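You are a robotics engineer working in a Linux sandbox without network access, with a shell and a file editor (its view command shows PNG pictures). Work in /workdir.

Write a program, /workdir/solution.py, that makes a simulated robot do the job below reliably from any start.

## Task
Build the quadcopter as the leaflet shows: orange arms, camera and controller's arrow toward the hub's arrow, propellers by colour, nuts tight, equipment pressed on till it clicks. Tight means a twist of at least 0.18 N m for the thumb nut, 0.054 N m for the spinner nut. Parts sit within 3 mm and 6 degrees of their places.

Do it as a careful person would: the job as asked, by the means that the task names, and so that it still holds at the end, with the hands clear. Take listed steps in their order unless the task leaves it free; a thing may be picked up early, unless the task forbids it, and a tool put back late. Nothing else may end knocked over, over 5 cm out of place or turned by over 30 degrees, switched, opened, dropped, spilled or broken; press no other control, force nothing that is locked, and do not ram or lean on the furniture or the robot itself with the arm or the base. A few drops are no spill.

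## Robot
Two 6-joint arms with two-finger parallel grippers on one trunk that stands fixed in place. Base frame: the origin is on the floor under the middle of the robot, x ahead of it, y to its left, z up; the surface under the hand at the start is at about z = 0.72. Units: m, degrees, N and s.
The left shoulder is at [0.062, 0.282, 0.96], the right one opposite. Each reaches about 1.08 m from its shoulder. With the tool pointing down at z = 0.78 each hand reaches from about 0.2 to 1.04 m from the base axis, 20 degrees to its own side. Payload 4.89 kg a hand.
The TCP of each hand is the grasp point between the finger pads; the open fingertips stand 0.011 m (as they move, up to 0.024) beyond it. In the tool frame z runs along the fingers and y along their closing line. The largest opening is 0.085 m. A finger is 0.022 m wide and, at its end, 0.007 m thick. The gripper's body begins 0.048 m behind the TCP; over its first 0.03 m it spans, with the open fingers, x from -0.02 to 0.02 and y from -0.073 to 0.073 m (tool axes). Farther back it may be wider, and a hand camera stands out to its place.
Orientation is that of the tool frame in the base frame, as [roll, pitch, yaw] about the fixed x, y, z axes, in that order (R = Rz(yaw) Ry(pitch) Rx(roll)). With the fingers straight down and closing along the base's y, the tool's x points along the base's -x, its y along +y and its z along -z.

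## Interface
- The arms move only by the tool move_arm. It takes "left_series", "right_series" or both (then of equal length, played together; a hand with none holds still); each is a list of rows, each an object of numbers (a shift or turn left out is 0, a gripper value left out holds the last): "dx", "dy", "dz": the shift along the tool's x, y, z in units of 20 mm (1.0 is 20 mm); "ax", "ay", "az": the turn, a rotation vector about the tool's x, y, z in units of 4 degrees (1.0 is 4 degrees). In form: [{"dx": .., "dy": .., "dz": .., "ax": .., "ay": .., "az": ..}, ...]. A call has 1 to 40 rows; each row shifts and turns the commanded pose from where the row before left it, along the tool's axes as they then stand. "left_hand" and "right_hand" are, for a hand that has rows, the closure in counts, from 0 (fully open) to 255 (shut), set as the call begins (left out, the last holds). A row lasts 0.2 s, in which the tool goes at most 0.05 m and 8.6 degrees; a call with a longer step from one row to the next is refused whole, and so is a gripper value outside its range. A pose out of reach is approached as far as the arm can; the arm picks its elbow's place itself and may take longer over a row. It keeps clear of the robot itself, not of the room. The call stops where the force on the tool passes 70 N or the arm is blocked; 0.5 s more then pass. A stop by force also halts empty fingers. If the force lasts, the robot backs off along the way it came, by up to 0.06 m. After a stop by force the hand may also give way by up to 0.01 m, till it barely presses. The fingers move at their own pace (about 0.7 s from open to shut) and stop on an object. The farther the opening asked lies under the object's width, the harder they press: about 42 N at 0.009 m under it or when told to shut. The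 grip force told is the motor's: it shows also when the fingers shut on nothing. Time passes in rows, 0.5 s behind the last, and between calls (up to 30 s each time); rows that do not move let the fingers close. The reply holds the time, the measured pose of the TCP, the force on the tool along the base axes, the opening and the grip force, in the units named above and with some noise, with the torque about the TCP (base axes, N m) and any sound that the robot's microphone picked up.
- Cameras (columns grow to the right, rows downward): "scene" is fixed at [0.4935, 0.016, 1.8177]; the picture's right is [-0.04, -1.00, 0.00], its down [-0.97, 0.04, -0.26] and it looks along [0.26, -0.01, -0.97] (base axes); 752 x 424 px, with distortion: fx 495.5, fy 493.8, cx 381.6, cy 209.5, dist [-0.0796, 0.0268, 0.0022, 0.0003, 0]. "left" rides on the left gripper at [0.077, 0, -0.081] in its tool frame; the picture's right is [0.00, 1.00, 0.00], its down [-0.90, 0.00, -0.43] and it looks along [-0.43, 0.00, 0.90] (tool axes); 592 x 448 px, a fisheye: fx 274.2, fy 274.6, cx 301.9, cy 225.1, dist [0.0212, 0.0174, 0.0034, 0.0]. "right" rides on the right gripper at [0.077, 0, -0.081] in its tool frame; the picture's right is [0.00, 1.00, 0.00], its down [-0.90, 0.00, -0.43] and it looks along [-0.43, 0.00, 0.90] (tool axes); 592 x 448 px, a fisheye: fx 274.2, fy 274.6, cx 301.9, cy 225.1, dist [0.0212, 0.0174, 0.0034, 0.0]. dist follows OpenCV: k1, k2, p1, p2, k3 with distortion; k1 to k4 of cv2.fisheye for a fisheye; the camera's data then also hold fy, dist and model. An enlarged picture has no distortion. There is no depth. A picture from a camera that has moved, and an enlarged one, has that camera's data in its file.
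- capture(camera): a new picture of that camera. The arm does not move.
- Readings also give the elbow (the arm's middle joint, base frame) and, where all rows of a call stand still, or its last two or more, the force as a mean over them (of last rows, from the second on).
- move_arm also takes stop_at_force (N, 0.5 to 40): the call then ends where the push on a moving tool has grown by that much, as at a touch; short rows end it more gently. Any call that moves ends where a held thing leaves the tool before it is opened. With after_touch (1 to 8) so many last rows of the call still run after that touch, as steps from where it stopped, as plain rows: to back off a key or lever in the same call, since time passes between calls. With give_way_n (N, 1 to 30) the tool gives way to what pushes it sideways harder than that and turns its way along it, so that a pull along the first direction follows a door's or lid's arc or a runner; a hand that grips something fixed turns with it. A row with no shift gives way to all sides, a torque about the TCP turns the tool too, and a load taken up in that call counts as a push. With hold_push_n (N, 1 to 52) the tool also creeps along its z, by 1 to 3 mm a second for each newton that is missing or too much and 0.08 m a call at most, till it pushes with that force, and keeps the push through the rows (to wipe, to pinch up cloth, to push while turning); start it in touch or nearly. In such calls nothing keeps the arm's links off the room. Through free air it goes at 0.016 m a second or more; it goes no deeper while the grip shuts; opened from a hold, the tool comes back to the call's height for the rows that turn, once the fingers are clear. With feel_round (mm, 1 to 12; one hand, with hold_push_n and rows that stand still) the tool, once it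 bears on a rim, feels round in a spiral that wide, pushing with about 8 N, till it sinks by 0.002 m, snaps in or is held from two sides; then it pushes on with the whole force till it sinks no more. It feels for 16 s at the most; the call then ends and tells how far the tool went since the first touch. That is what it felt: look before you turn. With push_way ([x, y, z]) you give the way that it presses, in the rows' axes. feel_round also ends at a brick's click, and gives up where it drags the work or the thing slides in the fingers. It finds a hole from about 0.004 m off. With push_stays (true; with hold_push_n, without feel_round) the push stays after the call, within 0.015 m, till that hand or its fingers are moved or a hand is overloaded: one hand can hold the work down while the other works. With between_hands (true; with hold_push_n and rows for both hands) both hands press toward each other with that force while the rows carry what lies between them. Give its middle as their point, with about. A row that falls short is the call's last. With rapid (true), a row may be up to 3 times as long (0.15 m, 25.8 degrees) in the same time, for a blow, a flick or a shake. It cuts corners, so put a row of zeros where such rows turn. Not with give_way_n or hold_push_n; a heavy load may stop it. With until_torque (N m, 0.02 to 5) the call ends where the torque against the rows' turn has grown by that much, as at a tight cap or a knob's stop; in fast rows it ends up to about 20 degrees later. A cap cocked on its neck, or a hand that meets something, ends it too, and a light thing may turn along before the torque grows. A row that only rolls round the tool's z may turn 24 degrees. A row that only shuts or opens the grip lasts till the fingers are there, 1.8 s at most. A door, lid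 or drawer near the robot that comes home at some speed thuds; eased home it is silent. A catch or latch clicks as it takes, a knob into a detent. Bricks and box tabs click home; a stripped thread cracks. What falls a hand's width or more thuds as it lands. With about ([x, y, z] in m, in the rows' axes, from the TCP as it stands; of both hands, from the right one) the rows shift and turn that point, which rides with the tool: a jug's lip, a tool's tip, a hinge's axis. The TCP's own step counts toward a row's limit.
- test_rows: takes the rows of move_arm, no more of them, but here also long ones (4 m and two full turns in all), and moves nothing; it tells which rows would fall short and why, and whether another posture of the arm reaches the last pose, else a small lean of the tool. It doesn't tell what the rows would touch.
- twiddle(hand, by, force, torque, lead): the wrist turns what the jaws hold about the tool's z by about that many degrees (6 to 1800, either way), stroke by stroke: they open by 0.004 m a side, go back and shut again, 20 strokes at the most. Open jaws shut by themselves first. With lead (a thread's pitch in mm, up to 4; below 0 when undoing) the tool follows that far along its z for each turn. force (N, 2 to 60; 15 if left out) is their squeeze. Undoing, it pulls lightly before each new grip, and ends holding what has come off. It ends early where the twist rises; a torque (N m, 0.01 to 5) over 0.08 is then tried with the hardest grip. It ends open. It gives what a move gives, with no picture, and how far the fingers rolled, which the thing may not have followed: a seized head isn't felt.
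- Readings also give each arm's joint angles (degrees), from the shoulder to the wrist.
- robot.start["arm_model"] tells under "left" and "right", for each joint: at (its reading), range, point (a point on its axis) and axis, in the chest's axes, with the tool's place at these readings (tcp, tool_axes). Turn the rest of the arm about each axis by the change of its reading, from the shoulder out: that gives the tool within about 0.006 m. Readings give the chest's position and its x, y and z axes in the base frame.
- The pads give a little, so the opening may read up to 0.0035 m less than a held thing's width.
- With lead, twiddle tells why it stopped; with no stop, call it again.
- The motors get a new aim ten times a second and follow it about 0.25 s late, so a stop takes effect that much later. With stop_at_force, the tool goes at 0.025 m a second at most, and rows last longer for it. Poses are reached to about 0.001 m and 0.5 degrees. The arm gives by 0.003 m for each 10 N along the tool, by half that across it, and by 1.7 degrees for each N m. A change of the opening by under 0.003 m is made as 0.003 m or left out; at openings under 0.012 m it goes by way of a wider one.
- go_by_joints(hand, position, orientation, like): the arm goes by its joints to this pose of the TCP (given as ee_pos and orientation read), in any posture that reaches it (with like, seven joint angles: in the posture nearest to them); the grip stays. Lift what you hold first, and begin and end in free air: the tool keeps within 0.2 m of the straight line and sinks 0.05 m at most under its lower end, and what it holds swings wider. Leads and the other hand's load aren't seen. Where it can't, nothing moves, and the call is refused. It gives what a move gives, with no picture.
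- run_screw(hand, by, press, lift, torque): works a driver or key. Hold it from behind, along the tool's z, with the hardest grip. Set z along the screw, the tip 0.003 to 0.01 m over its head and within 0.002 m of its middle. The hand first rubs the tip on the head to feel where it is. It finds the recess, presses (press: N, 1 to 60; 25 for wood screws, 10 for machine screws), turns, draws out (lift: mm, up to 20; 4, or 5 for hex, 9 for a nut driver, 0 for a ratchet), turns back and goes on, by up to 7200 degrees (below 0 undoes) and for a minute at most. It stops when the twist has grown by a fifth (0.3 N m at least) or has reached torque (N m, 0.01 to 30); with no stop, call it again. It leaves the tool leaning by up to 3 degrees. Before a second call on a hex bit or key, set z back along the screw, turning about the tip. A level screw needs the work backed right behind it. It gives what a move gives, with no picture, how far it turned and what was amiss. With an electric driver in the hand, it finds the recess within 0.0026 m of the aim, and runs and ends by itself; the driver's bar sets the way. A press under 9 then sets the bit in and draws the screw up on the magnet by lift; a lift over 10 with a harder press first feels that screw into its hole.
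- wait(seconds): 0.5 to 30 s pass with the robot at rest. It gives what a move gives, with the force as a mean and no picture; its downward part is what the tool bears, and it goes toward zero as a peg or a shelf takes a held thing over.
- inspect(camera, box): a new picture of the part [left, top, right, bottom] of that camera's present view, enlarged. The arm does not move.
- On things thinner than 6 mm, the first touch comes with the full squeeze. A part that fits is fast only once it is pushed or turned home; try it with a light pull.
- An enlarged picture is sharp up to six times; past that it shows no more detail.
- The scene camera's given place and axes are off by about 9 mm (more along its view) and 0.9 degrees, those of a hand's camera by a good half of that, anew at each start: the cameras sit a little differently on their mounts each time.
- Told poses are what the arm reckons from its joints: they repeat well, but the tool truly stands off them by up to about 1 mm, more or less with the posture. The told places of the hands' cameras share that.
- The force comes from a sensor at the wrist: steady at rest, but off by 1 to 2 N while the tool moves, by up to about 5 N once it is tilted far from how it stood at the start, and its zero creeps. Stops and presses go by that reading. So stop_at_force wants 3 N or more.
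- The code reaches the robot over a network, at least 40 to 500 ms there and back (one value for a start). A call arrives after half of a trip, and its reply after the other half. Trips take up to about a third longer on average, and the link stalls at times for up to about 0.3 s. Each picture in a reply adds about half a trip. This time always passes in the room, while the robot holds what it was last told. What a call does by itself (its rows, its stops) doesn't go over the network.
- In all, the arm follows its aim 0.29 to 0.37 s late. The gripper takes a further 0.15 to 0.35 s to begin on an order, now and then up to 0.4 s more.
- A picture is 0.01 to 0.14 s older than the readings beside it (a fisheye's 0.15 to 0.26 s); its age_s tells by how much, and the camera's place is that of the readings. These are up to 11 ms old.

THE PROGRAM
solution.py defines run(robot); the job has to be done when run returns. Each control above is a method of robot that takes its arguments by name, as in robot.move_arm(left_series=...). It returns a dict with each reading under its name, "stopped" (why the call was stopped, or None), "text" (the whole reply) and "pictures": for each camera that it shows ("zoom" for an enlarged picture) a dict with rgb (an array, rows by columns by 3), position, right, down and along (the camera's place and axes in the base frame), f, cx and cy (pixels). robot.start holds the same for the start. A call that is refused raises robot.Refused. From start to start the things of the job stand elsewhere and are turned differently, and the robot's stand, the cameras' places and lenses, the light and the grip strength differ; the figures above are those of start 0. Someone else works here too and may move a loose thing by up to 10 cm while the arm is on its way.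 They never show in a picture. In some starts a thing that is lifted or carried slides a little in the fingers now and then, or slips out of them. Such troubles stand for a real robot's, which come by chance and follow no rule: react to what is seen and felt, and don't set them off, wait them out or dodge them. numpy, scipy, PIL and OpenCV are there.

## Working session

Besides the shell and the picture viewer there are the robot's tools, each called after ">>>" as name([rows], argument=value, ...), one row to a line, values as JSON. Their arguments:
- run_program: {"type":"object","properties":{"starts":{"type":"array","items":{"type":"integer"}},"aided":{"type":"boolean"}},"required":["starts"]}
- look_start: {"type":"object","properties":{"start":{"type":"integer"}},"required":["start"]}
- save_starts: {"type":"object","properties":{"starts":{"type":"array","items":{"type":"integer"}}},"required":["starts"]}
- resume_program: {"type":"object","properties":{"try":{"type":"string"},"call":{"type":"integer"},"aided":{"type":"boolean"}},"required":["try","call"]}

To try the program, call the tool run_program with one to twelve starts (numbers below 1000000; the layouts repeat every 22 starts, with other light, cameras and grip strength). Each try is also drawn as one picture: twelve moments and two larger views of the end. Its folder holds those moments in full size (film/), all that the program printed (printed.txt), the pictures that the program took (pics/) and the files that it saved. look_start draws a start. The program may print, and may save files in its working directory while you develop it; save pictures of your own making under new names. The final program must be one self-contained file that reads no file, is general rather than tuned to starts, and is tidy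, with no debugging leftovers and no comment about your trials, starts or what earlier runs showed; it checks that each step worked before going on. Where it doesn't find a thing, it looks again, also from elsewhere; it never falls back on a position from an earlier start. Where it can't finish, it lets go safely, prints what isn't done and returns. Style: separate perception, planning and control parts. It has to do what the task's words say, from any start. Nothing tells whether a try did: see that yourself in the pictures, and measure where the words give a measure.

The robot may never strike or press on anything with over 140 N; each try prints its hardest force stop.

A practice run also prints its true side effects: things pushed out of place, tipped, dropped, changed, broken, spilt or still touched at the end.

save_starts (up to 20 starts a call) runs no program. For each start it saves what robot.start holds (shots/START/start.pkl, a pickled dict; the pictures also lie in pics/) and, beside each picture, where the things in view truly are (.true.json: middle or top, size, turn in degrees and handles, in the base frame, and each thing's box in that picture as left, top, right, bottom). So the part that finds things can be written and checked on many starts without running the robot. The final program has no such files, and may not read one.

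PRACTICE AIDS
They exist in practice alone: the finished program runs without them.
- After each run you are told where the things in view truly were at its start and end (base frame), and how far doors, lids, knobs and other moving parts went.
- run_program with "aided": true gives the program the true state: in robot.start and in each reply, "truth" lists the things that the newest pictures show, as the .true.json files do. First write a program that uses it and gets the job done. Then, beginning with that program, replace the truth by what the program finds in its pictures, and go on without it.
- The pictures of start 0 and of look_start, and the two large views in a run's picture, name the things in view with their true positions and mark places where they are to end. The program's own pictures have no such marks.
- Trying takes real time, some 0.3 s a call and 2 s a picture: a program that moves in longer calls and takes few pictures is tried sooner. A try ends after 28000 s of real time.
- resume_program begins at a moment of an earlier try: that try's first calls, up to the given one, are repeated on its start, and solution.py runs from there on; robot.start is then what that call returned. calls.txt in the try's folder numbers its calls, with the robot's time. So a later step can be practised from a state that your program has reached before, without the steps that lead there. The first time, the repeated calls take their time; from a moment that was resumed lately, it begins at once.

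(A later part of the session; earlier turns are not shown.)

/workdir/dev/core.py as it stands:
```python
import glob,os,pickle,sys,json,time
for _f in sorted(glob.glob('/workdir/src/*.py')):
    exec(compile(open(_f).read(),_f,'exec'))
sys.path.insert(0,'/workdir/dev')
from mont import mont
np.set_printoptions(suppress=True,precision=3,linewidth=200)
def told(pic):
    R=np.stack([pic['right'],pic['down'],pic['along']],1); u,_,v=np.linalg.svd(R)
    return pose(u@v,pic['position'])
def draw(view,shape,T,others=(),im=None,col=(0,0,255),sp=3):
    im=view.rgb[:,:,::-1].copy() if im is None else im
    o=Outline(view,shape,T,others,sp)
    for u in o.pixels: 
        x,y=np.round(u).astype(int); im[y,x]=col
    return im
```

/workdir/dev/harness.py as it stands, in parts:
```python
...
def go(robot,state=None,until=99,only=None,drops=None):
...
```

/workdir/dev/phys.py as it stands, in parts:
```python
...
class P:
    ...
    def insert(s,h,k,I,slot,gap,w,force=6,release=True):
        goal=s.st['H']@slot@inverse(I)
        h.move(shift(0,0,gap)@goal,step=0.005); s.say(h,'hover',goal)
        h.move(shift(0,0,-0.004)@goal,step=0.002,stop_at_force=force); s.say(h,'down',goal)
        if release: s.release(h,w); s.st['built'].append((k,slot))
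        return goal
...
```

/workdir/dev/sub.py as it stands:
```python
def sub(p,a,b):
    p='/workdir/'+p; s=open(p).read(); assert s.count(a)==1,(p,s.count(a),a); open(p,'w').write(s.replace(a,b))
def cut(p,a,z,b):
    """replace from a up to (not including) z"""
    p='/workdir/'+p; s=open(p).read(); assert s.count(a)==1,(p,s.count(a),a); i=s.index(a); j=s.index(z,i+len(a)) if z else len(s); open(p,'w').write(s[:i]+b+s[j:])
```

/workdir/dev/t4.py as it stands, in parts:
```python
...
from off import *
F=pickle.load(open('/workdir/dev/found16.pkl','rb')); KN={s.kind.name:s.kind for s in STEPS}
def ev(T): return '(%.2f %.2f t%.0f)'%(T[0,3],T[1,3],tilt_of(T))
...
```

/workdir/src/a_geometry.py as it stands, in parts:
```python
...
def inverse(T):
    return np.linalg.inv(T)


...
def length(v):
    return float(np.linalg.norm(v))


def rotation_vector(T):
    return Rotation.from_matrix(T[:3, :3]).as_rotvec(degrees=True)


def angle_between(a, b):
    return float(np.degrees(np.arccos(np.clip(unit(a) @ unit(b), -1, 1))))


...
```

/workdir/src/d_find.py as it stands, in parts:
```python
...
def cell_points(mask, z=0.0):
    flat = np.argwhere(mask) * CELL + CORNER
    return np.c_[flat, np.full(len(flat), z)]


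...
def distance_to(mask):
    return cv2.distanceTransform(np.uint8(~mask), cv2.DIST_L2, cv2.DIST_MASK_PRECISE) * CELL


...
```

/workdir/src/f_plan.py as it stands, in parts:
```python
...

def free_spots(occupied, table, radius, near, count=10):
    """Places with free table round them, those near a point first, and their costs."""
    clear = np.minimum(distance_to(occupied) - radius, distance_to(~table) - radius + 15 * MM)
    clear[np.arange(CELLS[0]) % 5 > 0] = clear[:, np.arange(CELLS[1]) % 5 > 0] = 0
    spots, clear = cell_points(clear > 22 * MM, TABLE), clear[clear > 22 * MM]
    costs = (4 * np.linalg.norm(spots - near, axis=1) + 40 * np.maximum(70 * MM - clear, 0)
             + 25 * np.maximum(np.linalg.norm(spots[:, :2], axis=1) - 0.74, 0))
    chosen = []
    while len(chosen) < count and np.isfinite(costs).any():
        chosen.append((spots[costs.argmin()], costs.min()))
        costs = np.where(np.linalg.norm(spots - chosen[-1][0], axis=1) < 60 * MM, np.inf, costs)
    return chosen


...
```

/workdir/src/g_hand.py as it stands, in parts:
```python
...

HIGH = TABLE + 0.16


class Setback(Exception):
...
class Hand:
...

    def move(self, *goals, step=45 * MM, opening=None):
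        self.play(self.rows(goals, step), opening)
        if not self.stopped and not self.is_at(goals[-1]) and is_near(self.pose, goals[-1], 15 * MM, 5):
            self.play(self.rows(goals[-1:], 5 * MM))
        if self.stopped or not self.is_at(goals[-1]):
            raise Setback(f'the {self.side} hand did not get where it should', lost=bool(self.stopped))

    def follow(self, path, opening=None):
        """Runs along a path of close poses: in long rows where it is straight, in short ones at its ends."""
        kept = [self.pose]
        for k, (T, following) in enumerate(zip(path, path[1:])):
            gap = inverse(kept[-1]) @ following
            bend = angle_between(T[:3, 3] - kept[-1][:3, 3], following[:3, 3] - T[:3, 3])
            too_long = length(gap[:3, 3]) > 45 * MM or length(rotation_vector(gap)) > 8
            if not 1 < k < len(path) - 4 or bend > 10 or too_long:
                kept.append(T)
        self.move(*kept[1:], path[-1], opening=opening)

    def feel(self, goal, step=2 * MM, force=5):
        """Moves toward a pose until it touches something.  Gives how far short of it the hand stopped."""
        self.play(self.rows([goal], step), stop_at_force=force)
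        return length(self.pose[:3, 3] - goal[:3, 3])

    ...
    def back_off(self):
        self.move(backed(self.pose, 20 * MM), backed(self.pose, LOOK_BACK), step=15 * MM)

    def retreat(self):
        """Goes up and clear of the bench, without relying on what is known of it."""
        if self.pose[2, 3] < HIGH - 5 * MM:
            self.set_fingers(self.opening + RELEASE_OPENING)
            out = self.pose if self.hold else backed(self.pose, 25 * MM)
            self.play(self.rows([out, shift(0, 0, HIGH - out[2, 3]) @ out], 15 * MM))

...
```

```bash
cd /workdir/dev && cat > /tmp/e2.py <<'EOF'
import sys; sys.path.insert(0,'/workdir/dev')
from sub import sub, cut
cut('src/g_hand.py','    def follow(self','    def feel(self','''    def follow(self, path, opening=None):
        """Runs along a path of close poses: in long rows where it is straight, in short ones at its ends.

        A round part is carried gently: if it slipped out at speed, it would roll off the table.
        """
        kept, step = [self.pose], GENTLE if self.hold and not self.hold.thing.kind.fold else BRISK
        for k, (T, following) in enumerate(zip(path, path[1:])):
            gap = inverse(kept[-1]) @ following
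            bend = angle_between(T[:3, 3] - kept[-1][:3, 3], following[:3, 3] - T[:3, 3])
            too_long = length(gap[:3, 3]) > BRISK or length(rotation_vector(gap)) > 8
            if not 1 < k < len(path) - 4 or bend > 10 or too_long:
                kept.append(T)
        self.move(*kept[1:], path[-1], step=step, opening=opening)

''')
sub('src/g_hand.py','def move(self, *goals, step=45 * MM,','def move(self, *goals, step=BRISK,')
sub('src/g_hand.py','HIGH = TABLE + 0.16\n','HIGH = TABLE + 0.16\nBRISK, GENTLE = 45 * MM, 15 * MM\n')
cut('src/f_plan.py','def free_spots(','    chosen = []','''def free_spots(occupied, table, radius, near, count=10):
    """Places with free table round them, and their costs: best are those near a point and far from the edges."""
    to_edge = distance_to(~table)
    clear = np.minimum(distance_to(occupied) - radius, to_edge - radius + 15 * MM)
    clear[np.arange(CELLS[0]) % 5 > 0] = clear[:, np.arange(CELLS[1]) % 5 > 0] = 0
    free = clear > 22 * MM
    spots = cell_points(free, TABLE)
    costs = (4 * np.linalg.norm(spots - near, axis=1) + 40 * np.maximum(70 * MM - clear[free], 0)
             + 25 * np.maximum(np.linalg.norm(spots[:, :2], axis=1) - 0.74, 0) + 8 * np.maximum(0.3 - to_edge[free], 0))
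''')
EOF
python3 /tmp/e2.py; sed -i 's/step=15 \* MM)/step=GENTLE)/' ../src/g_hand.py ../src/h_build.py; sed -i 's/@ out\], 15 \* MM))/@ out], GENTLE))/' ../src/g_hand.py; python3 lint.py | grep -v "unused local\|foreign"; (timeout 560 python3 t4.py -v 0 1 5 8 9 > /tmp/a.txt 2>&1 &) ; timeout 560 python3 t4.py -v 10 11 12 13 15 18 > /tmp/b.txt 2>&1; grep -h "site\|step" /tmp/a.txt /tmp/b.txt; grep -h "spinner\|mast" /tmp/a.txt | head -40
```

```text
unused globals ['colour', 'run']
unused members []
2632 lines; over 120: 0 max 120
0 site [ 0.58 -0.14] -105 built 20 takes 36 cpu 84 sim 2357
1 site [0.59 0.06] -90 built 20 takes 32 cpu 69 sim 2149
5 site [ 0.61 -0.04] -90 built 20 takes 26 cpu 46 sim 1922
8 site [0.57 0.  ] -135 built 20 takes 28 cpu 57 sim 2030
9 site [ 0.53 -0.2 ] 120 built 20 takes 27 cpu 42 sim 1921
10 site [ 0.51 -0.02] 90 built 20 takes 27 cpu 61 sim 1931
11 site [0.59 0.  ] -90 built 20 takes 30 cpu 49 sim 2040
12 site [0.59 0.  ] -90 built 20 takes 32 cpu 58 sim 2083
13 site [ 0.55 -0.16] 75 built 20 takes 32 cpu 72 sim 2102
15 site [0.56 0.  ] -90 built 20 takes 28 cpu 55 sim 1993
18 site [ 0.57 -0.14] 90 built 20 takes 33 cpu 64 sim 2208
   mast(1.11 -0.37 t83) r l45 -> (0.70 0.16 t83)
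   mast(0.70 0.16 t83) l l38 -> (0.71 0.14 t0)
   spinner nut(0.90 -0.31 t90) r l0 -> (0.72 0.12 t90)
   spinner nut(0.72 0.12 t90) l l30 -> (0.73 0.13 t0)
   spinner nut(0.94 -0.27 t90) r l0 -> (0.72 0.14 t90)
   spinner nut(0.72 0.14 t90) r l30 -> (0.73 0.13 t0)
   spinner nut(0.95 -0.33 t90) r l0 -> (0.72 0.14 t90)
   spinner nut(0.72 0.14 t90) r l30 -> (0.73 0.13 t0)
   spinner nut(1.05 -0.30 t90) r l45 -> (0.64 -0.36 t90)
   spinner nut(0.64 -0.36 t90) r l0 -> (0.72 0.14 t90)
   spinner nut(0.72 0.14 t90) r l30 -> (0.73 0.13 t0)
   mast(0.75 -0.07 t83) r l23 -> (0.73 -0.13 t0)
   spinner nut(0.99 -0.38 t90) r l15 -> (0.72 -0.13 t90)
   spinner nut(0.72 -0.13 t90) l l30 -> (0.73 -0.12 t0)
   spinner nut(0.90 -0.48 t90) r l0 -> (0.72 -0.11 t90)
   spinner nut(0.72 -0.11 t90) r l30 -> (0.73 -0.12 t0)
   spinner nut(0.94 -0.45 t90) r l0 -> (0.72 -0.13 t90)
   spinner nut(0.72 -0.13 t90) l l30 -> (0.73 -0.12 t0)
   mast(0.87 0.18 t83) l l7 -> (0.67 0.17 t83)
   mast(0.67 0.17 t83) l l23 -> (0.68 0.19 t0)
   spinner nut(0.89 -0.09 t90) l l30 -> (0.70 0.17 t0)
   mast(0.86 -0.10 t83) l l27 -> (0.67 0.22 t0)
   spinner nut(0.87 -0.16 t90) r l0 -> (0.71 0.14 t90)
   spinner nut(0.71 0.14 t90) l l30 -> (0.72 0.15 t0)
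   spinner nut(0.94 -0.05 t90) r l15 -> (0.71 0.14 t90)
   spinner nut(0.71 0.14 t90) l l30 -> (0.72 0.15 t0)
   spinner nut(0.87 -0.38 t90) r l0 -> (0.71 0.14 t90)
   spinner nut(0.71 0.14 t90) l l30 -> (0.72 0.15 t0)
   mast(0.71 0.06 t83) l l23 -> (0.69 -0.02 t0)
   spinner nut(0.83 -0.12 t90) r l0 -> (0.70 -0.11 t90)
   spinner nut(0.70 -0.11 t90) l l30 -> (0.71 -0.10 t0)
```

```bash
cd /workdir
cat > solution.py <<'EOF'
import sys; sys.path.insert(0,'/workdir/dev')
from harness import go
def run(robot): go(robot, drops=(lambda step: 0.12 if step.number==2 else 0.25, 1))
EOF
```

```text
(no output)
```

>>> run_program(starts=[24,28,29,32,33,37], aided=true)

```text
start 24: the program crashed; ended at 1840 s after 687 calls; force stops 0; side effects: none; picture: runs/023_start24/film.png
truly, at the start (base frame, m): quadcopter hub middle [0.722, -0.039, 0.743], turned 109.0 degrees; motor arm middle [0.586, 0.169, 0.748], turned 35.0 degrees; motor arm middle [0.702, 0.303, 0.755], turned -178.0 degrees; motor arm middle [0.695, 0.201, 0.748], turned 85.0 degrees; motor arm middle [0.576, 0.344, 0.748], turned -113.0 degrees; top deck middle [0.865, 0.367, 0.738], turned 169.0 degrees; small propeller middle [0.572, -0.199, 0.725], turned 69.0 degrees; small propeller middle [0.727, -0.398, 0.725], turned 25.0 degrees; small propeller middle [0.632, -0.314, 0.725], turned 4.0 degrees; small propeller middle [0.838, -0.482, 0.725], turned -15.0 degrees; thumb nut middle [0.836, 0.036, 0.726], turned -176.0 degrees; flight controller middle [0.757, -0.178, 0.727], turned 98.0 degrees; small battery middle [0.855, -0.047, 0.731], turned -146.0 degrees; nose camera middle [0.756, -0.25, 0.731], turned -70.0 degrees; snap canopy middle [1.037, -0.495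, 0.734], turned -96.0 degrees; compass mast middle [0.751, 0.068, 0.734], turned -101.0 degrees
truly, at the end (base frame, m): quadcopter hub middle [0.55, -0.02, 0.744], turned 179.0 degrees; motor arm middle [0.495, 0.036, 0.755], turned 134.0 degrees; motor arm middle [0.606, 0.034, 0.755], turned 45.0 degrees; motor arm middle [0.604, -0.077, 0.755], turned -45.0 degrees; motor arm middle [0.493, -0.074, 0.755], turned -136.0 degrees; top deck middle [0.55, -0.027, 0.757], turned -180.0 degrees; small propeller middle [0.449, 0.221, 0.725], turned 46.0 degrees; small propeller middle [0.727, -0.398, 0.725], turned 25.0 degrees; small propeller middle [0.632, -0.314, 0.725], turned 4.0 degrees; small propeller middle [0.838, -0.482, 0.725], turned -15.0 degrees; thumb nut middle [0.55, -0.02, 0.759], turned 131.0 degrees; flight controller middle [0.55, 0.024, 0.76], turned -179.0 degrees; small battery middle [0.551, -0.073, 0.764], turned 0.0 degrees; nose camera middle [0.55, 0.066, 0.764], turned -180.0 degrees; snap canopy middle [0.627, 0.241, 0.734], turned -120.0 degrees; compass mast middle [0.751, 0.068, 0.734], turned -101.0 degrees
(robot): go(robot, drops=(lambda step: 0.12 if step.number==2 else 0.25, 1))
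                    ~~^^^^^^^^^^^^^^^^^^^^^^^^^^^^^^^^^^^^^^^^^^^^^^^^^^^^^^^^^^^^^^^^^
  File "/workdir/dev/harness.py", line 140, in go
    else: core.run(Spy(robot))
          ~~~~~~~~^^^^^^^^^^^^
  File "/workdir/src/h_build.py", line 543, in run
    if not builder.persist(functools.partial(builder.do, step), f'Step {step.number}', 10):
           ~~~~~~~~~~~~~~~^^^^^^^^^^^^^^^^^^^^^^^^^^^^^^^^^^^^^^^^^^^^^^^^^^^^^^^^^^^^^^^^
  File "/workdir/src/h_build.py", line 532, in persist
    task()
    ~~~~^^
  File "/workdir/dev/harness.py", line 39, in <lambda>
    def deco(w): f=getattr(cls,name); setattr(cls,name,lambda *a,**k: w(f,*a,**k))
                                                                      ~^^^^^^^^^^
  File "/workdir/dev/harness.py", line 137, in _
    log('STEP',k,step.kind.name,'cpu %.0f'%time.process_time()); f(s,step); save(s,k); log('DONE',k,frame_truth(s))
                                                                 ~^^^^^^^^
  File "/workdir/src/h_build.py", line 515, in do
    (self.put_on if step.carrier else self.place_hub)(step)
    ~~~~~~~~~~~~~~~~~~~~~~~~~~~~~~~~~~~~~~~~~~~~~~~~~^^^^^^
  File "/workdir/src/h_build.py", line 340, in put_on
    hand, seat = self.fetch(step)
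                 ~~~~~~~~~~^^^^^^
  File "/workdir/src/h_build.py", line 320, in fetch
    self.size_up(thing)
    ~~~~~~~~~~~~^^^^^^^
  File "/workdir/src/h_build.py", line 133, in size_up
    self.examine(other)
    ~~~~~~~~~~~~^^^^^^^
  File "/workdir/src/h_build.py", line 101, in examine
    self.bench.study(views, thing)
    ~~~~~~~~~~~~~~~~^^^^^^^^^^^^^^
  File "/workdir/src/dd_bench.py", line 101, in study
    T, likes = identify(views, kind, thing.pose, others)
               ~~~~~~~~^^^^^^^^^^^^^^^^^^^^^^^^^^^^^^^^^
  File "/workdir/dev/harness.py", line 36, in <lambda>
    def deco(w): f=getattr(core,name); setattr(core,name,lambda *a,**k: w(f,*a,**k))
                                                                        ~^^^^^^^^^^
  File "/workdir/dev/harness.py", line 62, in _
    t=time.process_time(); P,q=f(views,kind,T,others); n=dump('id_'+kind.name.replace(' ',''),views,kind.shape,P,others)
                               ~^^^^^^^^^^^^^^^^^^^^^
  File "/workdir/src/d_find.py", line 354, in identify
    _, likes, P, rest = max(fits, key=lambda fit: fit[0])
                        ~~~^^^^^^^^^^^^^^^^^^^^^^^^^^^^^^
ValueError: max() iterable argument is empty

start 28: the program ran to its end; ended at 3134 s after 1083 calls; force stops 0; side effects: none; picture: runs/023_start28/film.png
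truly, at the start (base frame, m): quadcopter hub middle [0.738, -0.004, 0.743], turned 2.0 degrees; motor arm middle [0.606, 0.054, 0.748], turned 87.0 degrees; motor arm middle [0.438, 0.237, 0.748], turned 7.0 degrees; motor arm middle [0.721, 0.316, 0.755], turned -175.0 degrees; motor arm middle [0.585, 0.347, 0.748], turned 70.0 degrees; top deck middle [0.885, 0.353, 0.74], turned 0.0 degrees; small propeller middle [0.634, -0.144, 0.725], turned 133.0 degrees; small propeller middle [0.589, -0.318, 0.725], turned -2.0 degrees; small propeller middle [0.621, -0.257, 0.725], turned -16.0 degrees; small propeller middle [0.592, -0.423, 0.725], turned 153.0 degrees; thumb nut middle [0.863, 0.112, 0.726], turned -108.0 degrees; flight controller middle [0.84, -0.148, 0.727], turned 150.0 degrees; small battery middle [0.775, 0.131, 0.731], turned 23.0 degrees; nose camera middle [0.868, -0.281, 0.731], turned -59.0 degrees; snap canopy middle [0.907, -0.449, 0.734], turned -84.0 degrees; compass mast middle [1.032, -0.295, 0.734], turned 107.0 degrees
truly, at the end (base frame, m): quadcopter hub middle [0.596, 0.039, 0.744], turned 0.0 degrees; motor arm middle [0.541, -0.016, 0.755], turned -135.0 degrees; motor arm middle [0.652, -0.017, 0.755], turned -45.0 degrees; motor arm middle [0.542, 0.094, 0.755], turned 134.0 degrees; motor arm middle [0.652, 0.094, 0.755], turned 45.0 degrees; top deck middle [0.596, 0.045, 0.757], turned 1.0 degrees; small propeller middle [0.508, -0.049, 0.776], turned -44.0 degrees; small propeller middle [0.684, -0.05, 0.776], turned 45.0 degrees; small propeller middle [0.685, 0.126, 0.776], turned -45.0 degrees; small propeller middle [0.51, 0.128, 0.776], turned -137.0 degrees; small battery middle [0.595, 0.09, 0.764], turned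 2.0 degrees; nose camera middle [0.599, -0.048, 0.764], turned 1.0 degrees; snap canopy middle [0.597, 0.015, 0.767], turned 1.0 degrees; compass mast middle [0.594, 0.136, 0.779], turned 170.0 degrees; spinner nut middle [0.51, 0.128, 0.793], turned -10.0 degrees; spinner nut middle [0.684, -0.05, 0.793], turned -26.0 degrees
Step 2: dropped.
Step 5: dropped.
Step 5: the battery slipped out of the fingers.
Step 9: dropped.
Step 9: the spinner nut is not where it was seen.
Step 9: the spinner nut is not where it was seen.
Step 9: the spinner nut sits badly in the fingers.
Step 9: the spinner nut sits badly in the fingers.
Step 9: the spinner nut is not where it was seen.
Step 9: the left hand did not get where it should.
Step 9: the spinner nut sits badly in the fingers.
Step 9: the spinner nut sits badly in the fingers.
Step 9: the spinner nut sits badly in the fingers.
Not done: spinner nut (step 9), spinner nut (step 9).

start 29: the program ran to its end; ended at 3819 s after 1109 calls; force stops 0; side effects: none; picture: runs/023_start29/film.png
truly, at the start (base frame, m): quadcopter hub middle [0.714, -0.046, 0.743], turned -85.0 degrees; motor arm middle [0.585, 0.096, 0.748], turned 113.0 degrees; motor arm middle [0.537, 0.389, 0.748], turned 9.0 degrees; motor arm middle [0.652, 0.232, 0.755], turned 175.0 degrees; motor arm middle [0.71, 0.427, 0.748], turned 158.0 degrees; top deck middle [0.86, 0.363, 0.736], turned 18.0 degrees; small propeller middle [0.65, -0.182, 0.725], turned 123.0 degrees; small propeller middle [0.617, -0.381, 0.725], turned 15.0 degrees; small propeller middle [0.476, -0.237, 0.725], turned -41.0 degrees; small propeller middle [0.711, -0.481, 0.725], turned -20.0 degrees; thumb nut middle [0.781, 0.1, 0.726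], turned -79.0 degrees; flight controller middle [0.789, -0.27, 0.727], turned -153.0 degrees; small battery middle [0.851, -0.483, 0.731], turned -94.0 degrees; nose camera middle [0.896, -0.328, 0.731], turned -4.0 degrees; snap canopy middle [0.976, -0.346, 0.734], turned 0.0 degrees; compass mast middle [0.81, -0.165, 0.734], turned 122.0 degrees
truly, at the end (base frame, m): quadcopter hub middle [0.46, -0.065, 0.744], turned 30.0 degrees; motor arm middle [0.536, -0.087, 0.755], turned -17.0 degrees; motor arm middle [0.438, -0.14, 0.755], turned -108.0 degrees; motor arm middle [0.384, -0.044, 0.755], turned 165.0 degrees; motor arm middle [0.479, 0.012, 0.755], turned 77.0 degrees; top deck middle [0.457, -0.059, 0.757], turned 30.0 degrees; small propeller middle [0.423, -0.185, 0.776], turned 163.0 degrees; small propeller middle [0.58, -0.1, 0.776], turned 73.0 degrees; small propeller middle [0.49, 0.056, 0.776], turned -13.0 degrees; small propeller middle [0.34, -0.032, 0.776], turned 75.0 degrees; small battery middle [0.435, -0.02, 0.764], turned 30.0 degrees; nose camera middle [0.504, -0.14, 0.764], turned 30.0 degrees; snap canopy middle [0.472, -0.085, 0.767], turned -150.0 degrees; compass mast middle [0.412, 0.02, 0.779], turned 102.0 degrees; spinner nut middle [0.58, -0.101, 0.793], turned -66.0 degrees; spinner nut middle [0.424, -0.184, 0.793], turned -73.0 degrees
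Step 2: dropped.
Step 4: dropped.
Step 5: dropped.
Step 5: the right hand did not get where it should.
Step 5: the right hand did not get where it should.
Step 5: dropped.
Step 6: dropped.
Step 8: dropped.

start 32: the program ran to its end; ended at 2733 s after 884 calls; force stops 0; side effects: none; picture: runs/023_start32/film.png
truly, at the start (base frame, m): quadcopter hub middle [0.755, 0.069, 0.743], turned 43.0 degrees; motor arm middle [0.551, 0.171, 0.748], turned 26.0 degrees; motor arm middle [0.714, 0.373, 0.755], turned 179.0 degrees; motor arm middle [0.713, 0.313, 0.755], turned 179.0 degrees; motor arm middle [0.554, 0.304, 0.748], turned -73.0 degrees; top deck middle [0.919, 0.312, 0.74], turned -155.0 degrees; small propeller middle [0.681, -0.141, 0.725], turned 81.0 degrees; small propeller middle [0.554, -0.292, 0.725], turned -56.0 degrees; small propeller middle [0.706, -0.248, 0.725], turned -1.0 degrees; small propeller middle [0.811, -0.415, 0.725], turned 176.0 degrees; thumb nut middle [0.816, -0.045, 0.726], turned 98.0 degrees; flight controller middle [0.889, -0.099, 0.727], turned -131.0 degrees; small battery middle [0.795, -0.13, 0.731], turned 23.0 degrees; nose camera middle [0.883, -0.268, 0.731], turned -124.0 degrees; snap canopy middle [0.687, -0.33, 0.734], turned -12.0 degrees; compass mast middle [0.957, -0.341, 0.734], turned -14.0 degrees
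truly, at the end (base frame, m): quadcopter hub middle [0.511, -0.021, 0.744], turned 2.0 degrees; motor arm middle [0.566, -0.076, 0.755], turned -47.0 degrees; motor arm middle [0.455, -0.076, 0.755], turned -136.0 degrees; motor arm middle [0.566, 0.036, 0.755], turned 44.0 degrees; motor arm middle [0.455, 0.034, 0.755], turned 134.0 degrees; top deck middle [0.511, -0.014, 0.757], turned 4.0 degrees; small propeller middle [0.422, -0.107, 0.776], turned 134.0 degrees; small propeller middle [0.597, -0.11, 0.776], turned 45.0 degrees; small propeller middle [0.598, 0.068, 0.776], turned -46.0 degrees; small propeller middle [0.423, 0.067, 0.776], turned -136.0 degrees; small battery middle [0.508, 0.031, 0.764], turned -177.0 degrees; nose camera middle [0.516, -0.108, 0.764], turned 3.0 degrees; snap canopy middle [0.513, -0.045, 0.767], turned 3.0 degrees; compass mast middle [0.505, 0.077, 0.779], turned -24.0 degrees; spinner nut middle [0.598, -0.11, 0.793], turned -69.0 degrees; spinner nut middle [0.423, 0.067, 0.793], turned 11.0 degrees
Step 2: the black arm slipped out of the fingers.
Step 4: the right hand did not get where it should.
Step 7: dropped.
Step 8: dropped.

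start 33: the program crashed; ended at 1496 s after 545 calls; force stops 0; side effects: none; picture: runs/023_start33/film.png
truly, at the start (base frame, m): quadcopter hub middle [0.773, 0.046, 0.743], turned 72.0 degrees; motor arm middle [0.695, 0.172, 0.748], turned 161.0 degrees; motor arm middle [0.681, 0.422, 0.748], turned -85.0 degrees; motor arm middle [0.78, 0.288, 0.755], turned 178.0 degrees; motor arm middle [0.785, 0.408, 0.755], turned 178.0 degrees; top deck middle [1.015, 0.356, 0.736], turned 79.0 degrees; small propeller middle [0.641, -0.045, 0.725], turned -120.0 degrees; small propeller middle [0.637, -0.194, 0.725], turned 162.0 degrees; small propeller middle [0.686, -0.278, 0.725], turned 28.0 degrees; small propeller middle [0.624, -0.426, 0.725], turned 37.0 degrees; thumb nut middle [0.944, 0.086, 0.726], turned 86.0 degrees; flight controller middle [0.796, -0.075, 0.727], turned -160.0 degrees; small battery middle [0.986, -0.315, 0.731], turned 149.0 degrees; nose camera middle [0.874, -0.281, 0.731], turned -98.0 degrees; snap canopy middle [0.982, -0.426, 0.734], turned -148.0 degrees; compass mast middle [0.944, -0.097, 0.734], turned 7.0 degrees
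truly, at the end (base frame, m): quadcopter hub middle [0.59, 0.001, 0.744], turned -2.0 degrees; motor arm middle [0.644, -0.057, 0.755], turned -47.0 degrees; motor arm middle [0.532, -0.051, 0.755], turned -139.0 degrees; motor arm middle [0.536, 0.057, 0.755], turned 136.0 degrees; motor arm middle [0.646, 0.056, 0.755], turned 46.0 degrees; top deck middle [0.59, 0.008, 0.757], turned -1.0 degrees; small propeller middle [0.55, 0.3, 0.725], turned -180.0 degrees; small propeller middle [0.637, -0.194, 0.725], turned 162.0 degrees; small propeller middle [0.686, -0.278, 0.725], turned 28.0 degrees; small propeller middle [0.624, -0.426, 0.725], turned 37.0 degrees; thumb nut middle [0.59, 0.001, 0.759], turned -19.0 degrees; flight controller middle [0.589, -0.043, 0.76], turned -1.0 degrees; small battery middle [0.59, 0.053, 0.764], turned 180.0 degrees; nose camera middle [0.589, -0.086, 0.764], turned 0.0 degrees; snap canopy middle [0.707, 0.241, 0.734], turned -120.0 degrees; compass mast middle [0.944, -0.097, 0.734], turned 7.0 degrees
(robot): go(robot, drops=(lambda step: 0.12 if step.number==2 else 0.25, 1))
                    ~~^^^^^^^^^^^^^^^^^^^^^^^^^^^^^^^^^^^^^^^^^^^^^^^^^^^^^^^^^^^^^^^^^
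  File "/workdir/dev/harness.py", line 140, in go
    else: core.run(Spy(robot))
          ~~~~~~~~^^^^^^^^^^^^
  File "/workdir/src/h_build.py", line 543, in run
    if not builder.persist(functools.partial(builder.do, step), f'Step {step.number}', 10):
           ~~~~~~~~~~~~~~~^^^^^^^^^^^^^^^^^^^^^^^^^^^^^^^^^^^^^^^^^^^^^^^^^^^^^^^^^^^^^^^^
  File "/workdir/src/h_build.py", line 532, in persist
    task()
    ~~~~^^
  File "/workdir/dev/harness.py", line 39, in <lambda>
    def deco(w): f=getattr(cls,name); setattr(cls,name,lambda *a,**k: w(f,*a,**k))
                                                                      ~^^^^^^^^^^
  File "/workdir/dev/harness.py", line 137, in _
    log('STEP',k,step.kind.name,'cpu %.0f'%time.process_time()); f(s,step); save(s,k); log('DONE',k,frame_truth(s))
                                                                 ~^^^^^^^^
  File "/workdir/src/h_build.py", line 515, in do
    (self.put_on if step.carrier else self.place_hub)(step)
    ~~~~~~~~~~~~~~~~~~~~~~~~~~~~~~~~~~~~~~~~~~~~~~~~~^^^^^^
  File "/workdir/src/h_build.py", line 340, in put_on
    hand, seat = self.fetch(step)
                 ~~~~~~~~~~^^^^^^
  File "/workdir/src/h_build.py", line 320, in fetch
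    self.size_up(thing)
    ~~~~~~~~~~~~^^^^^^^
  File "/workdir/src/h_build.py", line 133, in size_up
    self.examine(other)
    ~~~~~~~~~~~~^^^^^^^
  File "/workdir/src/h_build.py", line 101, in examine
    self.bench.study(views, thing)
    ~~~~~~~~~~~~~~~~^^^^^^^^^^^^^^
  File "/workdir/src/dd_bench.py", line 101, in study
    T, likes = identify(views, kind, thing.pose, others)
               ~~~~~~~~^^^^^^^^^^^^^^^^^^^^^^^^^^^^^^^^^
  File "/workdir/dev/harness.py", line 36, in <lambda>
    def deco(w): f=getattr(core,name); setattr(core,name,lambda *a,**k: w(f,*a,**k))
                                                                        ~^^^^^^^^^^
  File "/workdir/dev/harness.py", line 62, in _
    t=time.process_time(); P,q=f(views,kind,T,others); n=dump('id_'+kind.name.replace(' ',''),views,kind.shape,P,others)
                               ~^^^^^^^^^^^^^^^^^^^^^
  File "/workdir/src/d_find.py", line 354, in identify
    _, likes, P, rest = max(fits, key=lambda fit: fit[0])
                        ~~~^^^^^^^^^^^^^^^^^^^^^^^^^^^^^^
ValueError: max() iterable argument is empty

start 37: the program ran to its end; ended at 1814 s after 742 calls; force stops 0; side effects: none; picture: runs/023_start37/film.png
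truly, at the start (base frame, m): quadcopter hub middle [0.884, -0.154, 0.743], turned 81.0 degrees; motor arm middle [0.738, -0.058, 0.748], turned 88.0 degrees; motor arm middle [0.801, 0.195, 0.755], turned 180.0 degrees; motor arm middle [0.801, 0.135, 0.755], turned 180.0 degrees; motor arm middle [0.666, 0.285, 0.748], turned -78.0 degrees; top deck middle [1.046, 0.238, 0.74], turned -138.0 degrees; small propeller middle [0.714, -0.302, 0.725], turned 21.0 degrees; small propeller middle [0.761, -0.481, 0.725], turned -20.0 degrees; small propeller middle [0.707, -0.385, 0.725], turned -3.0 degrees; small propeller middle [0.642, -0.499, 0.725], turned 64.0 degrees; thumb nut middle [0.867, -0.049, 0.726], turned 149.0 degrees; flight controller middle [0.929, -0.266, 0.727], turned -26.0 degrees; small battery middle [0.836, -0.563, 0.731], turned -7.0 degrees; nose camera middle [0.962, -0.506, 0.731], turned 6.0 degrees; snap canopy middle [1.071, -0.532, 0.734], turned -30.0 degrees; compass mast middle [0.626, -0.219, 0.734], turned -93.0 degrees
truly, at the end (base frame, m): quadcopter hub middle [0.56, -0.001, 0.743], turned 175.0 degrees; motor arm middle [0.508, 0.058, 0.755], turned 134.0 degrees; motor arm middle [0.619, 0.052, 0.755], turned 44.0 degrees; motor arm middle [0.612, -0.059, 0.755], turned -48.0 degrees; motor arm middle [0.502, -0.053, 0.755], turned -137.0 degrees; top deck middle [0.56, -0.008, 0.757], turned 175.0 degrees; small propeller middle [0.714, -0.302, 0.725], turned 21.0 degrees; small propeller middle [0.761, -0.481, 0.725], turned -20.0 degrees; small propeller middle [0.707, -0.385, 0.725], turned -3.0 degrees; small propeller middle [0.642, -0.499, 0.725], turned 64.0 degrees; small battery middle [0.556, -0.053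, 0.764], turned 175.0 degrees; nose camera middle [0.568, 0.085, 0.764], turned 176.0 degrees; snap canopy middle [0.562, 0.022, 0.767], turned -4.0 degrees; compass mast middle [0.566, -0.104, 0.779], turned -71.0 degrees; spinner nut middle [0.812, -0.308, 0.731], turned -70.0 degrees; spinner nut middle [0.881, -0.296, 0.729], turned -6.0 degrees
Step 2: dropped.
Step 4: dropped.
Step 7: dropped.
Step 7: the mast is not where it was seen.
Step 7: the mast is not where it was seen.
Step 7: the mast is not where it was seen.
Step 7: the mast is not where it was seen.
Step 7: the mast is not where it was seen.
Step 7: the mast is not where it was seen.
Step 7: the mast is not where it was seen.
Step 7: the mast is not where it was seen.
Step 7: the mast is not where it was seen.
Not done: mast (step 7), green propeller (step 8), green propeller (step 8), white propeller (step 8), white propeller (step 8), spinner nut (step 9), spinner nut (step 9), spinner nut (step 9), spinner nut (step 9).
```

```bash
cd /workdir; for s in 24 33; do echo == $s; grep -n "DROP\|SLIDE\|SETBACK" runs/023_start$s/log.txt; n=$(grep -n "DROP" runs/023_start$s/log.txt | tail -1 | cut -d: -f1); sed -n "$((n)),$((n+32))p" runs/023_start$s/log.txt | grep -v "^  File\|^    " | cut -c1-175; done
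```

```text
== 24
59: 149  384 SETBACK the orange arm slipped out of the fingers True
70: 186  459 SETBACK the orange arm slipped out of the fingers True
154: 349  997 DROP camera r 59 z 101
155: 350  999 SETBACK dropped True
173: 401 1147 SETBACK the camera is not where it was seen False
177: 405 1157 SETBACK the camera is not where it was seen True
256: 591 1588 DROP canopy r 96 z 89
257: 592 1590 SETBACK dropped True
267: 627 1661 SETBACK the fingers met something on their way to the canopy False
 591 1588 DROP canopy r 96 z 89
 592 1590 SETBACK dropped True
 592 1590 STEP 10 canopy cpu 263
 618 1626    follow build #148 q0.52 [0.0 0.2 -0.2] [0.0 -0.0 0.8] 
 618 1626    follow build #149 q0.51 [0.0 0.0 -0.2] [0.0 -0.0 0.0] 
 618 1626    stock True missing [] cpu7
 622 1640    identify canopy #151 q0.29 at [603.8 95.8 748.2] moved [0.3 -3.8 -0.0] tr [-1.2 -3.2 -9.9] y0 t180/157 cpu1
 622 1640    locate canopy #152 q0.33 at [608.9 103.6 757.0] tr [2.3 -0.8 0.1] y0 t157/157 cpu2
 622 1640    identify canopy #153 q0.29 at [603.8 95.8 748.2] moved [-3.5 -2.5 -10.0] tr [-1.2 -3.2 -9.9] y0 t180/157 cpu1
 622 1640   TAKE canopy left [-7.2 0.0 9.5] lean 30/30 skew 0 open 60 to [620.0 230.0 748.2] t180
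 624 1655    reach_for canopy #154 q0.30 [-4.2 -4.5 0.0] [-0.0 0.0 -4.5] tr [-5.4 -7.7 -9.9] y-4 t180/157
 627 1661 SETBACK the fingers met something on their way to the canopy False
 627 1661 STEP 10 canopy cpu 278
 632 1678    identify canopy #155 q0.17 at [606.8 96.8 748.2] moved [7.3 5.5 -0.0] tr [1.8 -1.2 -8.9] y0 t180/159 cpu1
 632 1678    locate canopy #156 q0.47 at [607.6 101.3 755.5] tr [0.9 -1.5 -0.7] y-0 t159/159 cpu2
 632 1678    identify canopy #157 q0.17 at [606.8 96.8 748.2] moved [1.0 0.3 -8.2] tr [1.8 -1.2 -8.9] y0 t180/159 cpu1
 632 1678   TAKE canopy left [-6.0 0.0 10.0] lean 21/0 skew 0 open 60 to [620.0 230.0 748.2] t180
 635 1699    reach_for canopy #158 q0.51 [-0.9 1.6 0.0] [-0.0 0.0 0.1] tr [-0.1 0.1 -0.6] y-0 t159/159
 638 1706    shut 43.9 F [-0.8 -0.1 0.2]
 639 1706    sight_grip canopy #159 q0.58 [-0.3 -0.4 0.4] [-0.7 -0.5 -0.3] tr [-0.5 -0.4 -0.1] y0 t159/159
 642 1712    held #160 q0.67 [-0.0 -0.0 -0.1] [-0.4 0.1 -0.1] tr [0.2 0.0 -0.6] y-0 t179/179 
 645 1717    lower from [-0.1 -0.1 10.0] to [0.3 -0.0 -0.7] touch F [-1.2 -0.3 0.4]
 651 1729    identify canopy #161 q0.67 at [620.5 229.9 748.2] moved [0.5 -0.1 0.0] tr [0.5 -0.1 0.1] y-0 t180/180 cpu1
 651 1729   TAKE canopy left [-0.0 0.0 5.0] lean 0/43 skew 0 open 60 to [615.2 221.7 750.1] t137
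 653 1754    reach_for canopy #162 q0.72 [-0.3 0.3 -0.0] [0.0 0.0 0.0] tr [0.1 0.3 0.1] y-0 t180/180
 656 1761    shut 43.9 F [-1.4 -0.5 0.2]
 657 1761    sight_grip canopy #163 q0.60 [-0.2 -0.3 -0.4] [0.2 0.2 0.1] tr [-0.1 -0.1 -0.2] y-0 t180/180
 660 1767    held #164 q0.67 [-0.2 0.0 0.3] [0.0 -0.1 0.0] tr [0.1 0.4 -0.3] y-0 t137/138 
 663 1772    lower from [0.0 -0.5 9.8] to [1.1 -0.2 -0.2] touch F [-0.8 -0.9 0.6]
 669 1786    identify canopy #165 q0.27 at [622.7 234.6 749.3] moved [7.5 13.0 -0.8] tr [0.5 2.0 5.0] y0 t137/180 cpu1
 669 1786    locate canopy #166 q0.36 at [627.4 241.4 749.2] tr [-0.2 -0.6 1.1] y-0 t175/180 cpu2
 669 1786    identify canopy #167 q0.40 at [627.3 241.1 748.2] moved [0.5 0.7 -1.0] tr [0.3 0.1 0.1] y-0 t180/180 cpu1
 669 1786   TAKE canopy left [0.0 0.0 5.0] lean 0/43 skew 0 open 60 to [615.2 221.7 750.1] t137
== 33
198: 412 1160 DROP canopy r 53 z 100
199: 413 1162 SETBACK dropped True
232: 498 1390 SETBACK there is no way to take the canopy True
 412 1160 DROP canopy r 53 z 100
 413 1162 SETBACK dropped True
 413 1162 STEP 10 canopy cpu 119
 439 1202    follow build #113 q0.51 [-0.9 0.0 -0.3] [0.0 -0.0 0.8] 
 439 1202    follow build #114 q0.51 [-0.2 -0.0 -0.2] [0.0 -0.0 0.0] 
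 439 1202    stock True missing [] cpu6
 443 1217    identify canopy #116 q0.14 at [688.1 -4.9 720.0] moved [2.7 12.4 -0.0] tr [1.1 -2.9 -4.9] y2 t0/169 cpu2
 443 1217    locate canopy #117 q0.45 at [689.7 -3.0 753.2] tr [-0.2 -0.6 0.4] y0 t168/169 cpu3
 443 1217    identify canopy #118 q0.21 at [687.0 -3.4 748.2] moved [0.2 -0.9 -5.3] tr [-0.0 -1.4 -4.9] y2 t180/169 cpu1
 443 1217   TAKE canopy left [-0.0 0.0 5.0] lean 0/43 skew 0 open 60 to [695.2 211.7 750.1] t137
 446 1245    reach_for canopy #119 q0.45 [-0.5 0.1 0.0] [0.0 -0.0 -0.6] tr [-0.6 -1.3 -4.9] y1 t180/169
 449 1252    shut 44.5 F [-0.1 0.3 -0.6]
 450 1252    sight_grip canopy #120 q0.39 [-1.5 -0.4 0.0] [0.2 -0.1 -0.6] tr [-2.9 0.1 -4.7] y0 t180/170
 453 1259    held #121 q0.34 [-0.1 0.4 0.0] [0.2 0.1 0.3] tr [-0.3 4.3 -3.2] y1 t137/136 
 456 1265    lower from [-0.3 0.1 9.9] to [0.1 0.1 1.8] touch F [0.8 -0.1 -0.4]
 462 1280    identify canopy #122 q0.24 at [699.9 225.8 749.3] moved [3.4 14.8 -0.8] tr [-0.6 1.8 5.0] y-0 t137/180 cpu1
 462 1280    locate canopy #123 q0.52 at [704.2 232.4 748.0] tr [0.2 -0.4 -0.1] y-0 t179/180 cpu2
 462 1280    identify canopy #124 q0.42 at [704.2 232.5 748.2] moved [-0.0 -0.1 0.2] tr [0.2 -0.5 0.1] y-0 t180/180 cpu1
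 462 1280   TAKE canopy left [-0.0 0.0 4.0] lean 0/43 skew 0 open 60 to [695.2 211.7 749.4] t137
 464 1301    reach_for canopy #125 q0.72 [0.2 0.2 -0.0] [0.0 0.0 -0.1] tr [0.4 -0.3 0.1] y-0 t180/180
 467 1308    shut 44.0 F [-0.1 0.2 0.5]
 468 1308    sight_grip canopy #126 q0.63 [0.1 -0.1 -0.5] [0.1 0.3 -0.2] tr [0.0 -0.0 -0.4] y-0 t180/180
 471 1314    held #127 q0.67 [-0.1 0.0 0.2] [0.1 -0.1 0.0] tr [0.2 0.1 -0.1] y-0 t137/137 
 474 1320    lower from [0.7 0.5 10.2] to [0.0 -0.2 0.5] touch F [0.9 0.7 -1.2]
 480 1335    identify canopy #128 q0.30 at [702.2 224.1 749.3] moved [7.2 12.3 -0.0] tr [0.2 2.3 5.0] y-0 t137/180 cpu1
 480 1335    locate canopy #129 q0.42 at [706.7 230.9 749.5] tr [-0.9 -0.3 1.5] y-0 t175/180 cpu2
 480 1335    identify canopy #130 q0.42 at [706.9 230.4 748.2] moved [0.8 0.7 -1.4] tr [-0.1 0.4 0.1] y-0 t180/180 cpu1
 480 1335   TAKE canopy left [-0.0 0.0 5.0] lean 0/43 skew 0 open 60 to [695.2 211.7 750.1] t137
 482 1356    reach_for canopy #131 q0.73 [-0.5 0.3 -0.0] [0.0 0.0 -0.1] tr [-0.6 0.7 0.1] y-1 t180/180
 485 1363    shut 44.0 F [0.0 0.1 -0.6]
 486 1363    sight_grip canopy #132 q0.63 [0.2 -0.2 -0.5] [0.3 0.2 -0.0] tr [-0.2 -0.2 -0.2] y-0 t180/180
 489 1369    held #133 q0.68 [-0.2 0.1 0.2] [-0.0 0.0 0.0] tr [0.3 0.7 -0.2] y-0 t137/137 
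 492 1376    lower from [-0.2 0.5 9.3] to [0.1 -0.9 -0.1] touch F [0.9 0.9 -0.7]
```

```bash
cd /workdir && s=28; grep -n "DROP\|SLIDE" runs/023_start$s/log.txt; n=$(grep -n "DROP" runs/023_start$s/log.txt | tail -1 | cut -d: -f1); sed -n "$((n-3)),$((n+70))p" runs/023_start$s/log.txt | grep -v "follow\|STEP" | cut -c1-165
```

```text
51: 140  377 DROP black arm r 106 z 29
158: 338 1031 DROP battery r 52 z 85
380: 783 2418 DROP spinner nut r 125 z 105
 777 2401    reach_for spinnernut #218 q0.58 [-0.0 -0.0 -0.0] [-0.0 -0.0 3.0] tr -
 780 2408    shut 16.8 F [1.5 2.9 0.5]
 781 2408    sight_grip spinnernut #219 q0.50 [0.0 0.2 -0.2] [-0.4 -0.0 0.0] tr -
 783 2418 DROP spinner nut r 125 z 105
 784 2420 SETBACK dropped True
 810 2463    stock True missing [] cpu5
 814 2476    identify spinner nut #223 q0.06 at [590.2 -148.7 720.0] moved [-5.8 -10.8 -0.0] tr - cpu2
 814 2476    locate spinner nut #224 q0.00 at [628.6 -97.7 744.8] tr - cpu2
 814 2476 SETBACK the spinner nut is not where it was seen True
 839 2519    stock True missing [] cpu5
 843 2532    identify spinner nut #228 q0.06 at [599.0 -163.6 720.0] moved [-6.9 -13.2 -0.0] tr - cpu2
 843 2532    locate spinner nut #229 q0.00 at [639.5 -137.0 780.5] tr - cpu2
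 843 2532 SETBACK the spinner nut is not where it was seen True
 868 2576    stock True missing [] cpu6
 872 2591    identify spinner nut #233 q0.48 at [758.5 -401.2 729.0] moved [-2.1 4.0 -1.9] tr - cpu2
 872 2591   TAKE spinner nut right [2.1 0.0 11.2] lean 30/60 skew 0 open 34 to [650.0 -180.0 720.0] t0
 874 2601    reach_for spinnernut #234 q0.47 [0.1 -0.1 0.0] [-0.0 -0.0 0.1] tr -
 877 2609    shut 17.9 F [-0.7 2.0 -1.0]
 878 2609    sight_grip spinnernut #235 q0.56 [0.2 0.0 0.0] [-0.1 -0.1 0.3] tr -
 881 2617    held #236 q0.48 [0.0 0.1 0.0] [0.0 1.6 -2.1] tr - 
 884 2624    lower from [-0.7 0.1 9.7] to [0.5 -0.6 -0.7] touch F [2.2 2.4 2.4]
 890 2638    identify spinner nut #237 q0.41 at [650.5 -180.7 720.0] moved [0.5 -0.7 0.0] tr - cpu2
 890 2638   TAKE spinner nut right [0.0 0.0 2.0] lean 0/0 skew 0 open 34 to [510.2 -50.3 782.4] t0
 892 2644    reach_for spinnernut #238 q0.57 [-0.1 0.1 -0.0] [-0.0 -0.0 3.1] tr -
 895 2651    shut 17.9 F [0.2 2.5 -0.4]
 896 2651    sight_grip spinnernut #239 q0.48 [-0.0 0.2 -0.1] [-0.2 0.1 -4.0] tr -
 899 2659    held #240 q0.66 [0.1 -0.0 0.0] [-0.0 -0.0 2.0] tr - 
 899 2659    sight_anchors orangearm #241 q0.45 [1.1 0.9 0.0] [-0.0 0.0 -0.0] tr [-0.6 0.1 0.8] y0 t0/0
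 901 2662    held #242 q0.54 [-0.1 0.1 0.1] [-0.1 0.2 -13.0] tr - 
 901 2662    sight_anchors orangearm #243 q0.49 [-0.3 0.3 0.1] [-0.0 0.0 0.1] tr [-0.9 0.4 0.8] y0 t0/0
 904 2667    lower from [0.4 0.3 14.1] to [0.5 0.3 14.4] touch F [-0.8 1.9 2.3]
 907 2671    held #244 q0.28 [-0.5 -0.1 1.6] [-1.0 -9.6 13.0] tr - SLID
 907 2671    sight_anchors orangearm #245 q0.52 [0.0 0.2 0.1] [-0.0 0.0 0.3] tr [-0.9 0.6 0.9] y1 t0/0
 907 2671 SETBACK the spinner nut sits badly in the fingers False
 911 2682    held #246 q0.28 [-0.0 0.1 -0.0] [0.0 -0.0 -0.0] tr - 
 914 2693    lower from [0.4 0.3 10.2] to [0.3 -0.4 -2.2] touch F [0.2 2.5 -0.3]
 920 2706    identify spinner nut #247 q0.23 at [704.2 -272.9 729.0] moved [14.4 1.9 -1.9] tr - cpu1
 920 2706    locate spinner nut #248 q0.48 at [696.2 -276.5 728.1] tr - cpu2
 920 2706    identify spinner nut #249 q0.40 at [695.6 -277.0 729.0] moved [-0.4 -0.5 -0.0] tr - cpu1
 920 2706   TAKE spinner nut right [2.1 0.0 11.2] lean 30/60 skew 0 open 34 to [650.0 -180.0 720.0] t0
 922 2724    reach_for spinnernut #250 q0.35 [-0.3 -0.5 0.0] [0.0 -0.0 1.4] tr -
 925 2731    shut 17.6 F [0.1 3.7 -1.1]
 926 2731    sight_grip spinnernut #251 q0.39 [-0.1 -0.7 -0.1] [0.6 -0.3 -0.4] tr -
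 929 2741    held #252 q0.44 [0.0 0.1 0.0] [0.2 1.2 -3.0] tr - 
 932 2748    lower from [1.5 0.1 9.8] to [-0.0 0.1 -1.2] touch F [0.8 3.6 2.4]
 938 2762    identify spinner nut #253 q0.43 at [649.9 -180.3 720.0] moved [-0.1 -0.3 0.0] tr - cpu1
 938 2762   TAKE spinner nut right [0.0 0.0 2.0] lean 0/0 skew 0 open 34 to [511.3 -49.1 782.6] t0
 940 2768    reach_for spinnernut #254 q0.58 [0.2 0.0 -0.0] [-0.0 -0.0 3.0] tr -
 943 2775    shut 17.6 F [0.2 1.9 0.6]
 944 2775    sight_grip spinnernut #255 q0.42 [-0.0 0.1 -0.2] [0.1 -0.1 -4.1] tr -
 947 2783    held #256 q0.59 [0.0 -0.0 0.0] [-0.0 0.0 -9.0] tr - 
 947 2783    sight_anchors orangearm #257 q0.46 [0.3 -1.0 0.0] [-0.0 0.0 -0.7] tr [-0.6 -0.4 1.0] y-0 t0/0
 949 2786    held #258 q0.48 [-0.4 0.1 -0.0] [-0.0 0.3 9.0] tr - 
 949 2786    sight_anchors orangearm #259 q0.46 [0.2 0.3 0.1] [-0.0 0.0 -0.4] tr [-0.3 -0.1 1.0] y-1 t0/0
 952 2791    lower from [0.5 0.3 13.4] to [0.3 0.3 13.9] touch F [2.2 5.1 -0.9]
 955 2795    held #260 q0.33 [0.5 -0.2 1.3] [1.6 12.1 12.8] tr - SLID
 955 2795    sight_anchors orangearm #261 q0.50 [-0.1 -2.2 0.1] [-0.0 0.0 -1.3] tr [0.6 -1.3 1.1] y-2 t0/0
 955 2795 SETBACK the spinner nut sits badly in the fingers False
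 959 2806    held #262 q0.23 [-0.2 0.3 0.0] [-0.1 -0.4 7.0] tr - 
 962 2817    lower from [1.0 0.0 10.0] to [-0.1 0.6 -1.4] touch F [1.3 2.7 1.1]
 969 2836    identify spinner nut #263 q0.19 at [617.9 264.0 720.0] moved [7.9 14.0 0.0] tr - cpu2
 969 2836    locate spinner nut #264 q0.22 at [616.4 265.0 721.6] tr - cpu2
 969 2836    identify spinner nut #265 q0.24 at [619.9 266.9 720.0] moved [1.7 1.9 -1.4] tr - cpu1
```

```bash
cd /workdir && cat dev/d.py; ls runs/023_start28/dump | sed -n '/^24[0-5]/p' | tr '\n' ' '; python3 dev/d.py 023_start28 s=420 240 242 244 258 260 263
```

```text
"""python dev/d.py RUN_start n n n... -> v/m.png of dump overlays"""
import sys,glob,cv2,numpy as np
run=sys.argv[1]; S=500; ims=[]
for n in sys.argv[2:]:
    if n.startswith('s='): S=int(n[2:]); continue
    for f in sorted(glob.glob(f'/workdir/runs/{run}/dump/{int(n):03d}*')):
        im=cv2.imread(f); k=S/max(im.shape[:2]); im=cv2.resize(im,None,fx=k,fy=k,interpolation=cv2.INTER_AREA); c=np.zeros((S,S,3),np.uint8); c[:im.shape[0],:im.shape[1]]=im
        cv2.putText(c,f.split('/')[-1][:-4],(4,14),0,.45,(0,255,0),1); ims.append(c)
cols=min(len(ims),max(1,1600//S))
while len(ims)%cols: ims.append(np.zeros_like(ims[0]))
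cv2.imwrite('/workdir/v/m.png',np.vstack([np.hstack(ims[i:i+cols]) for i in range(0,len(ims),cols)]))
240a_held_spinnernut.jpg 241a_sight_anchors_orangearm.jpg 242a_held_spinnernut.jpg 243a_sight_anchors_orangearm.jpg 244a_held_spinnernut.jpg 245a_sight_anchors_orangearm.jpg 
```

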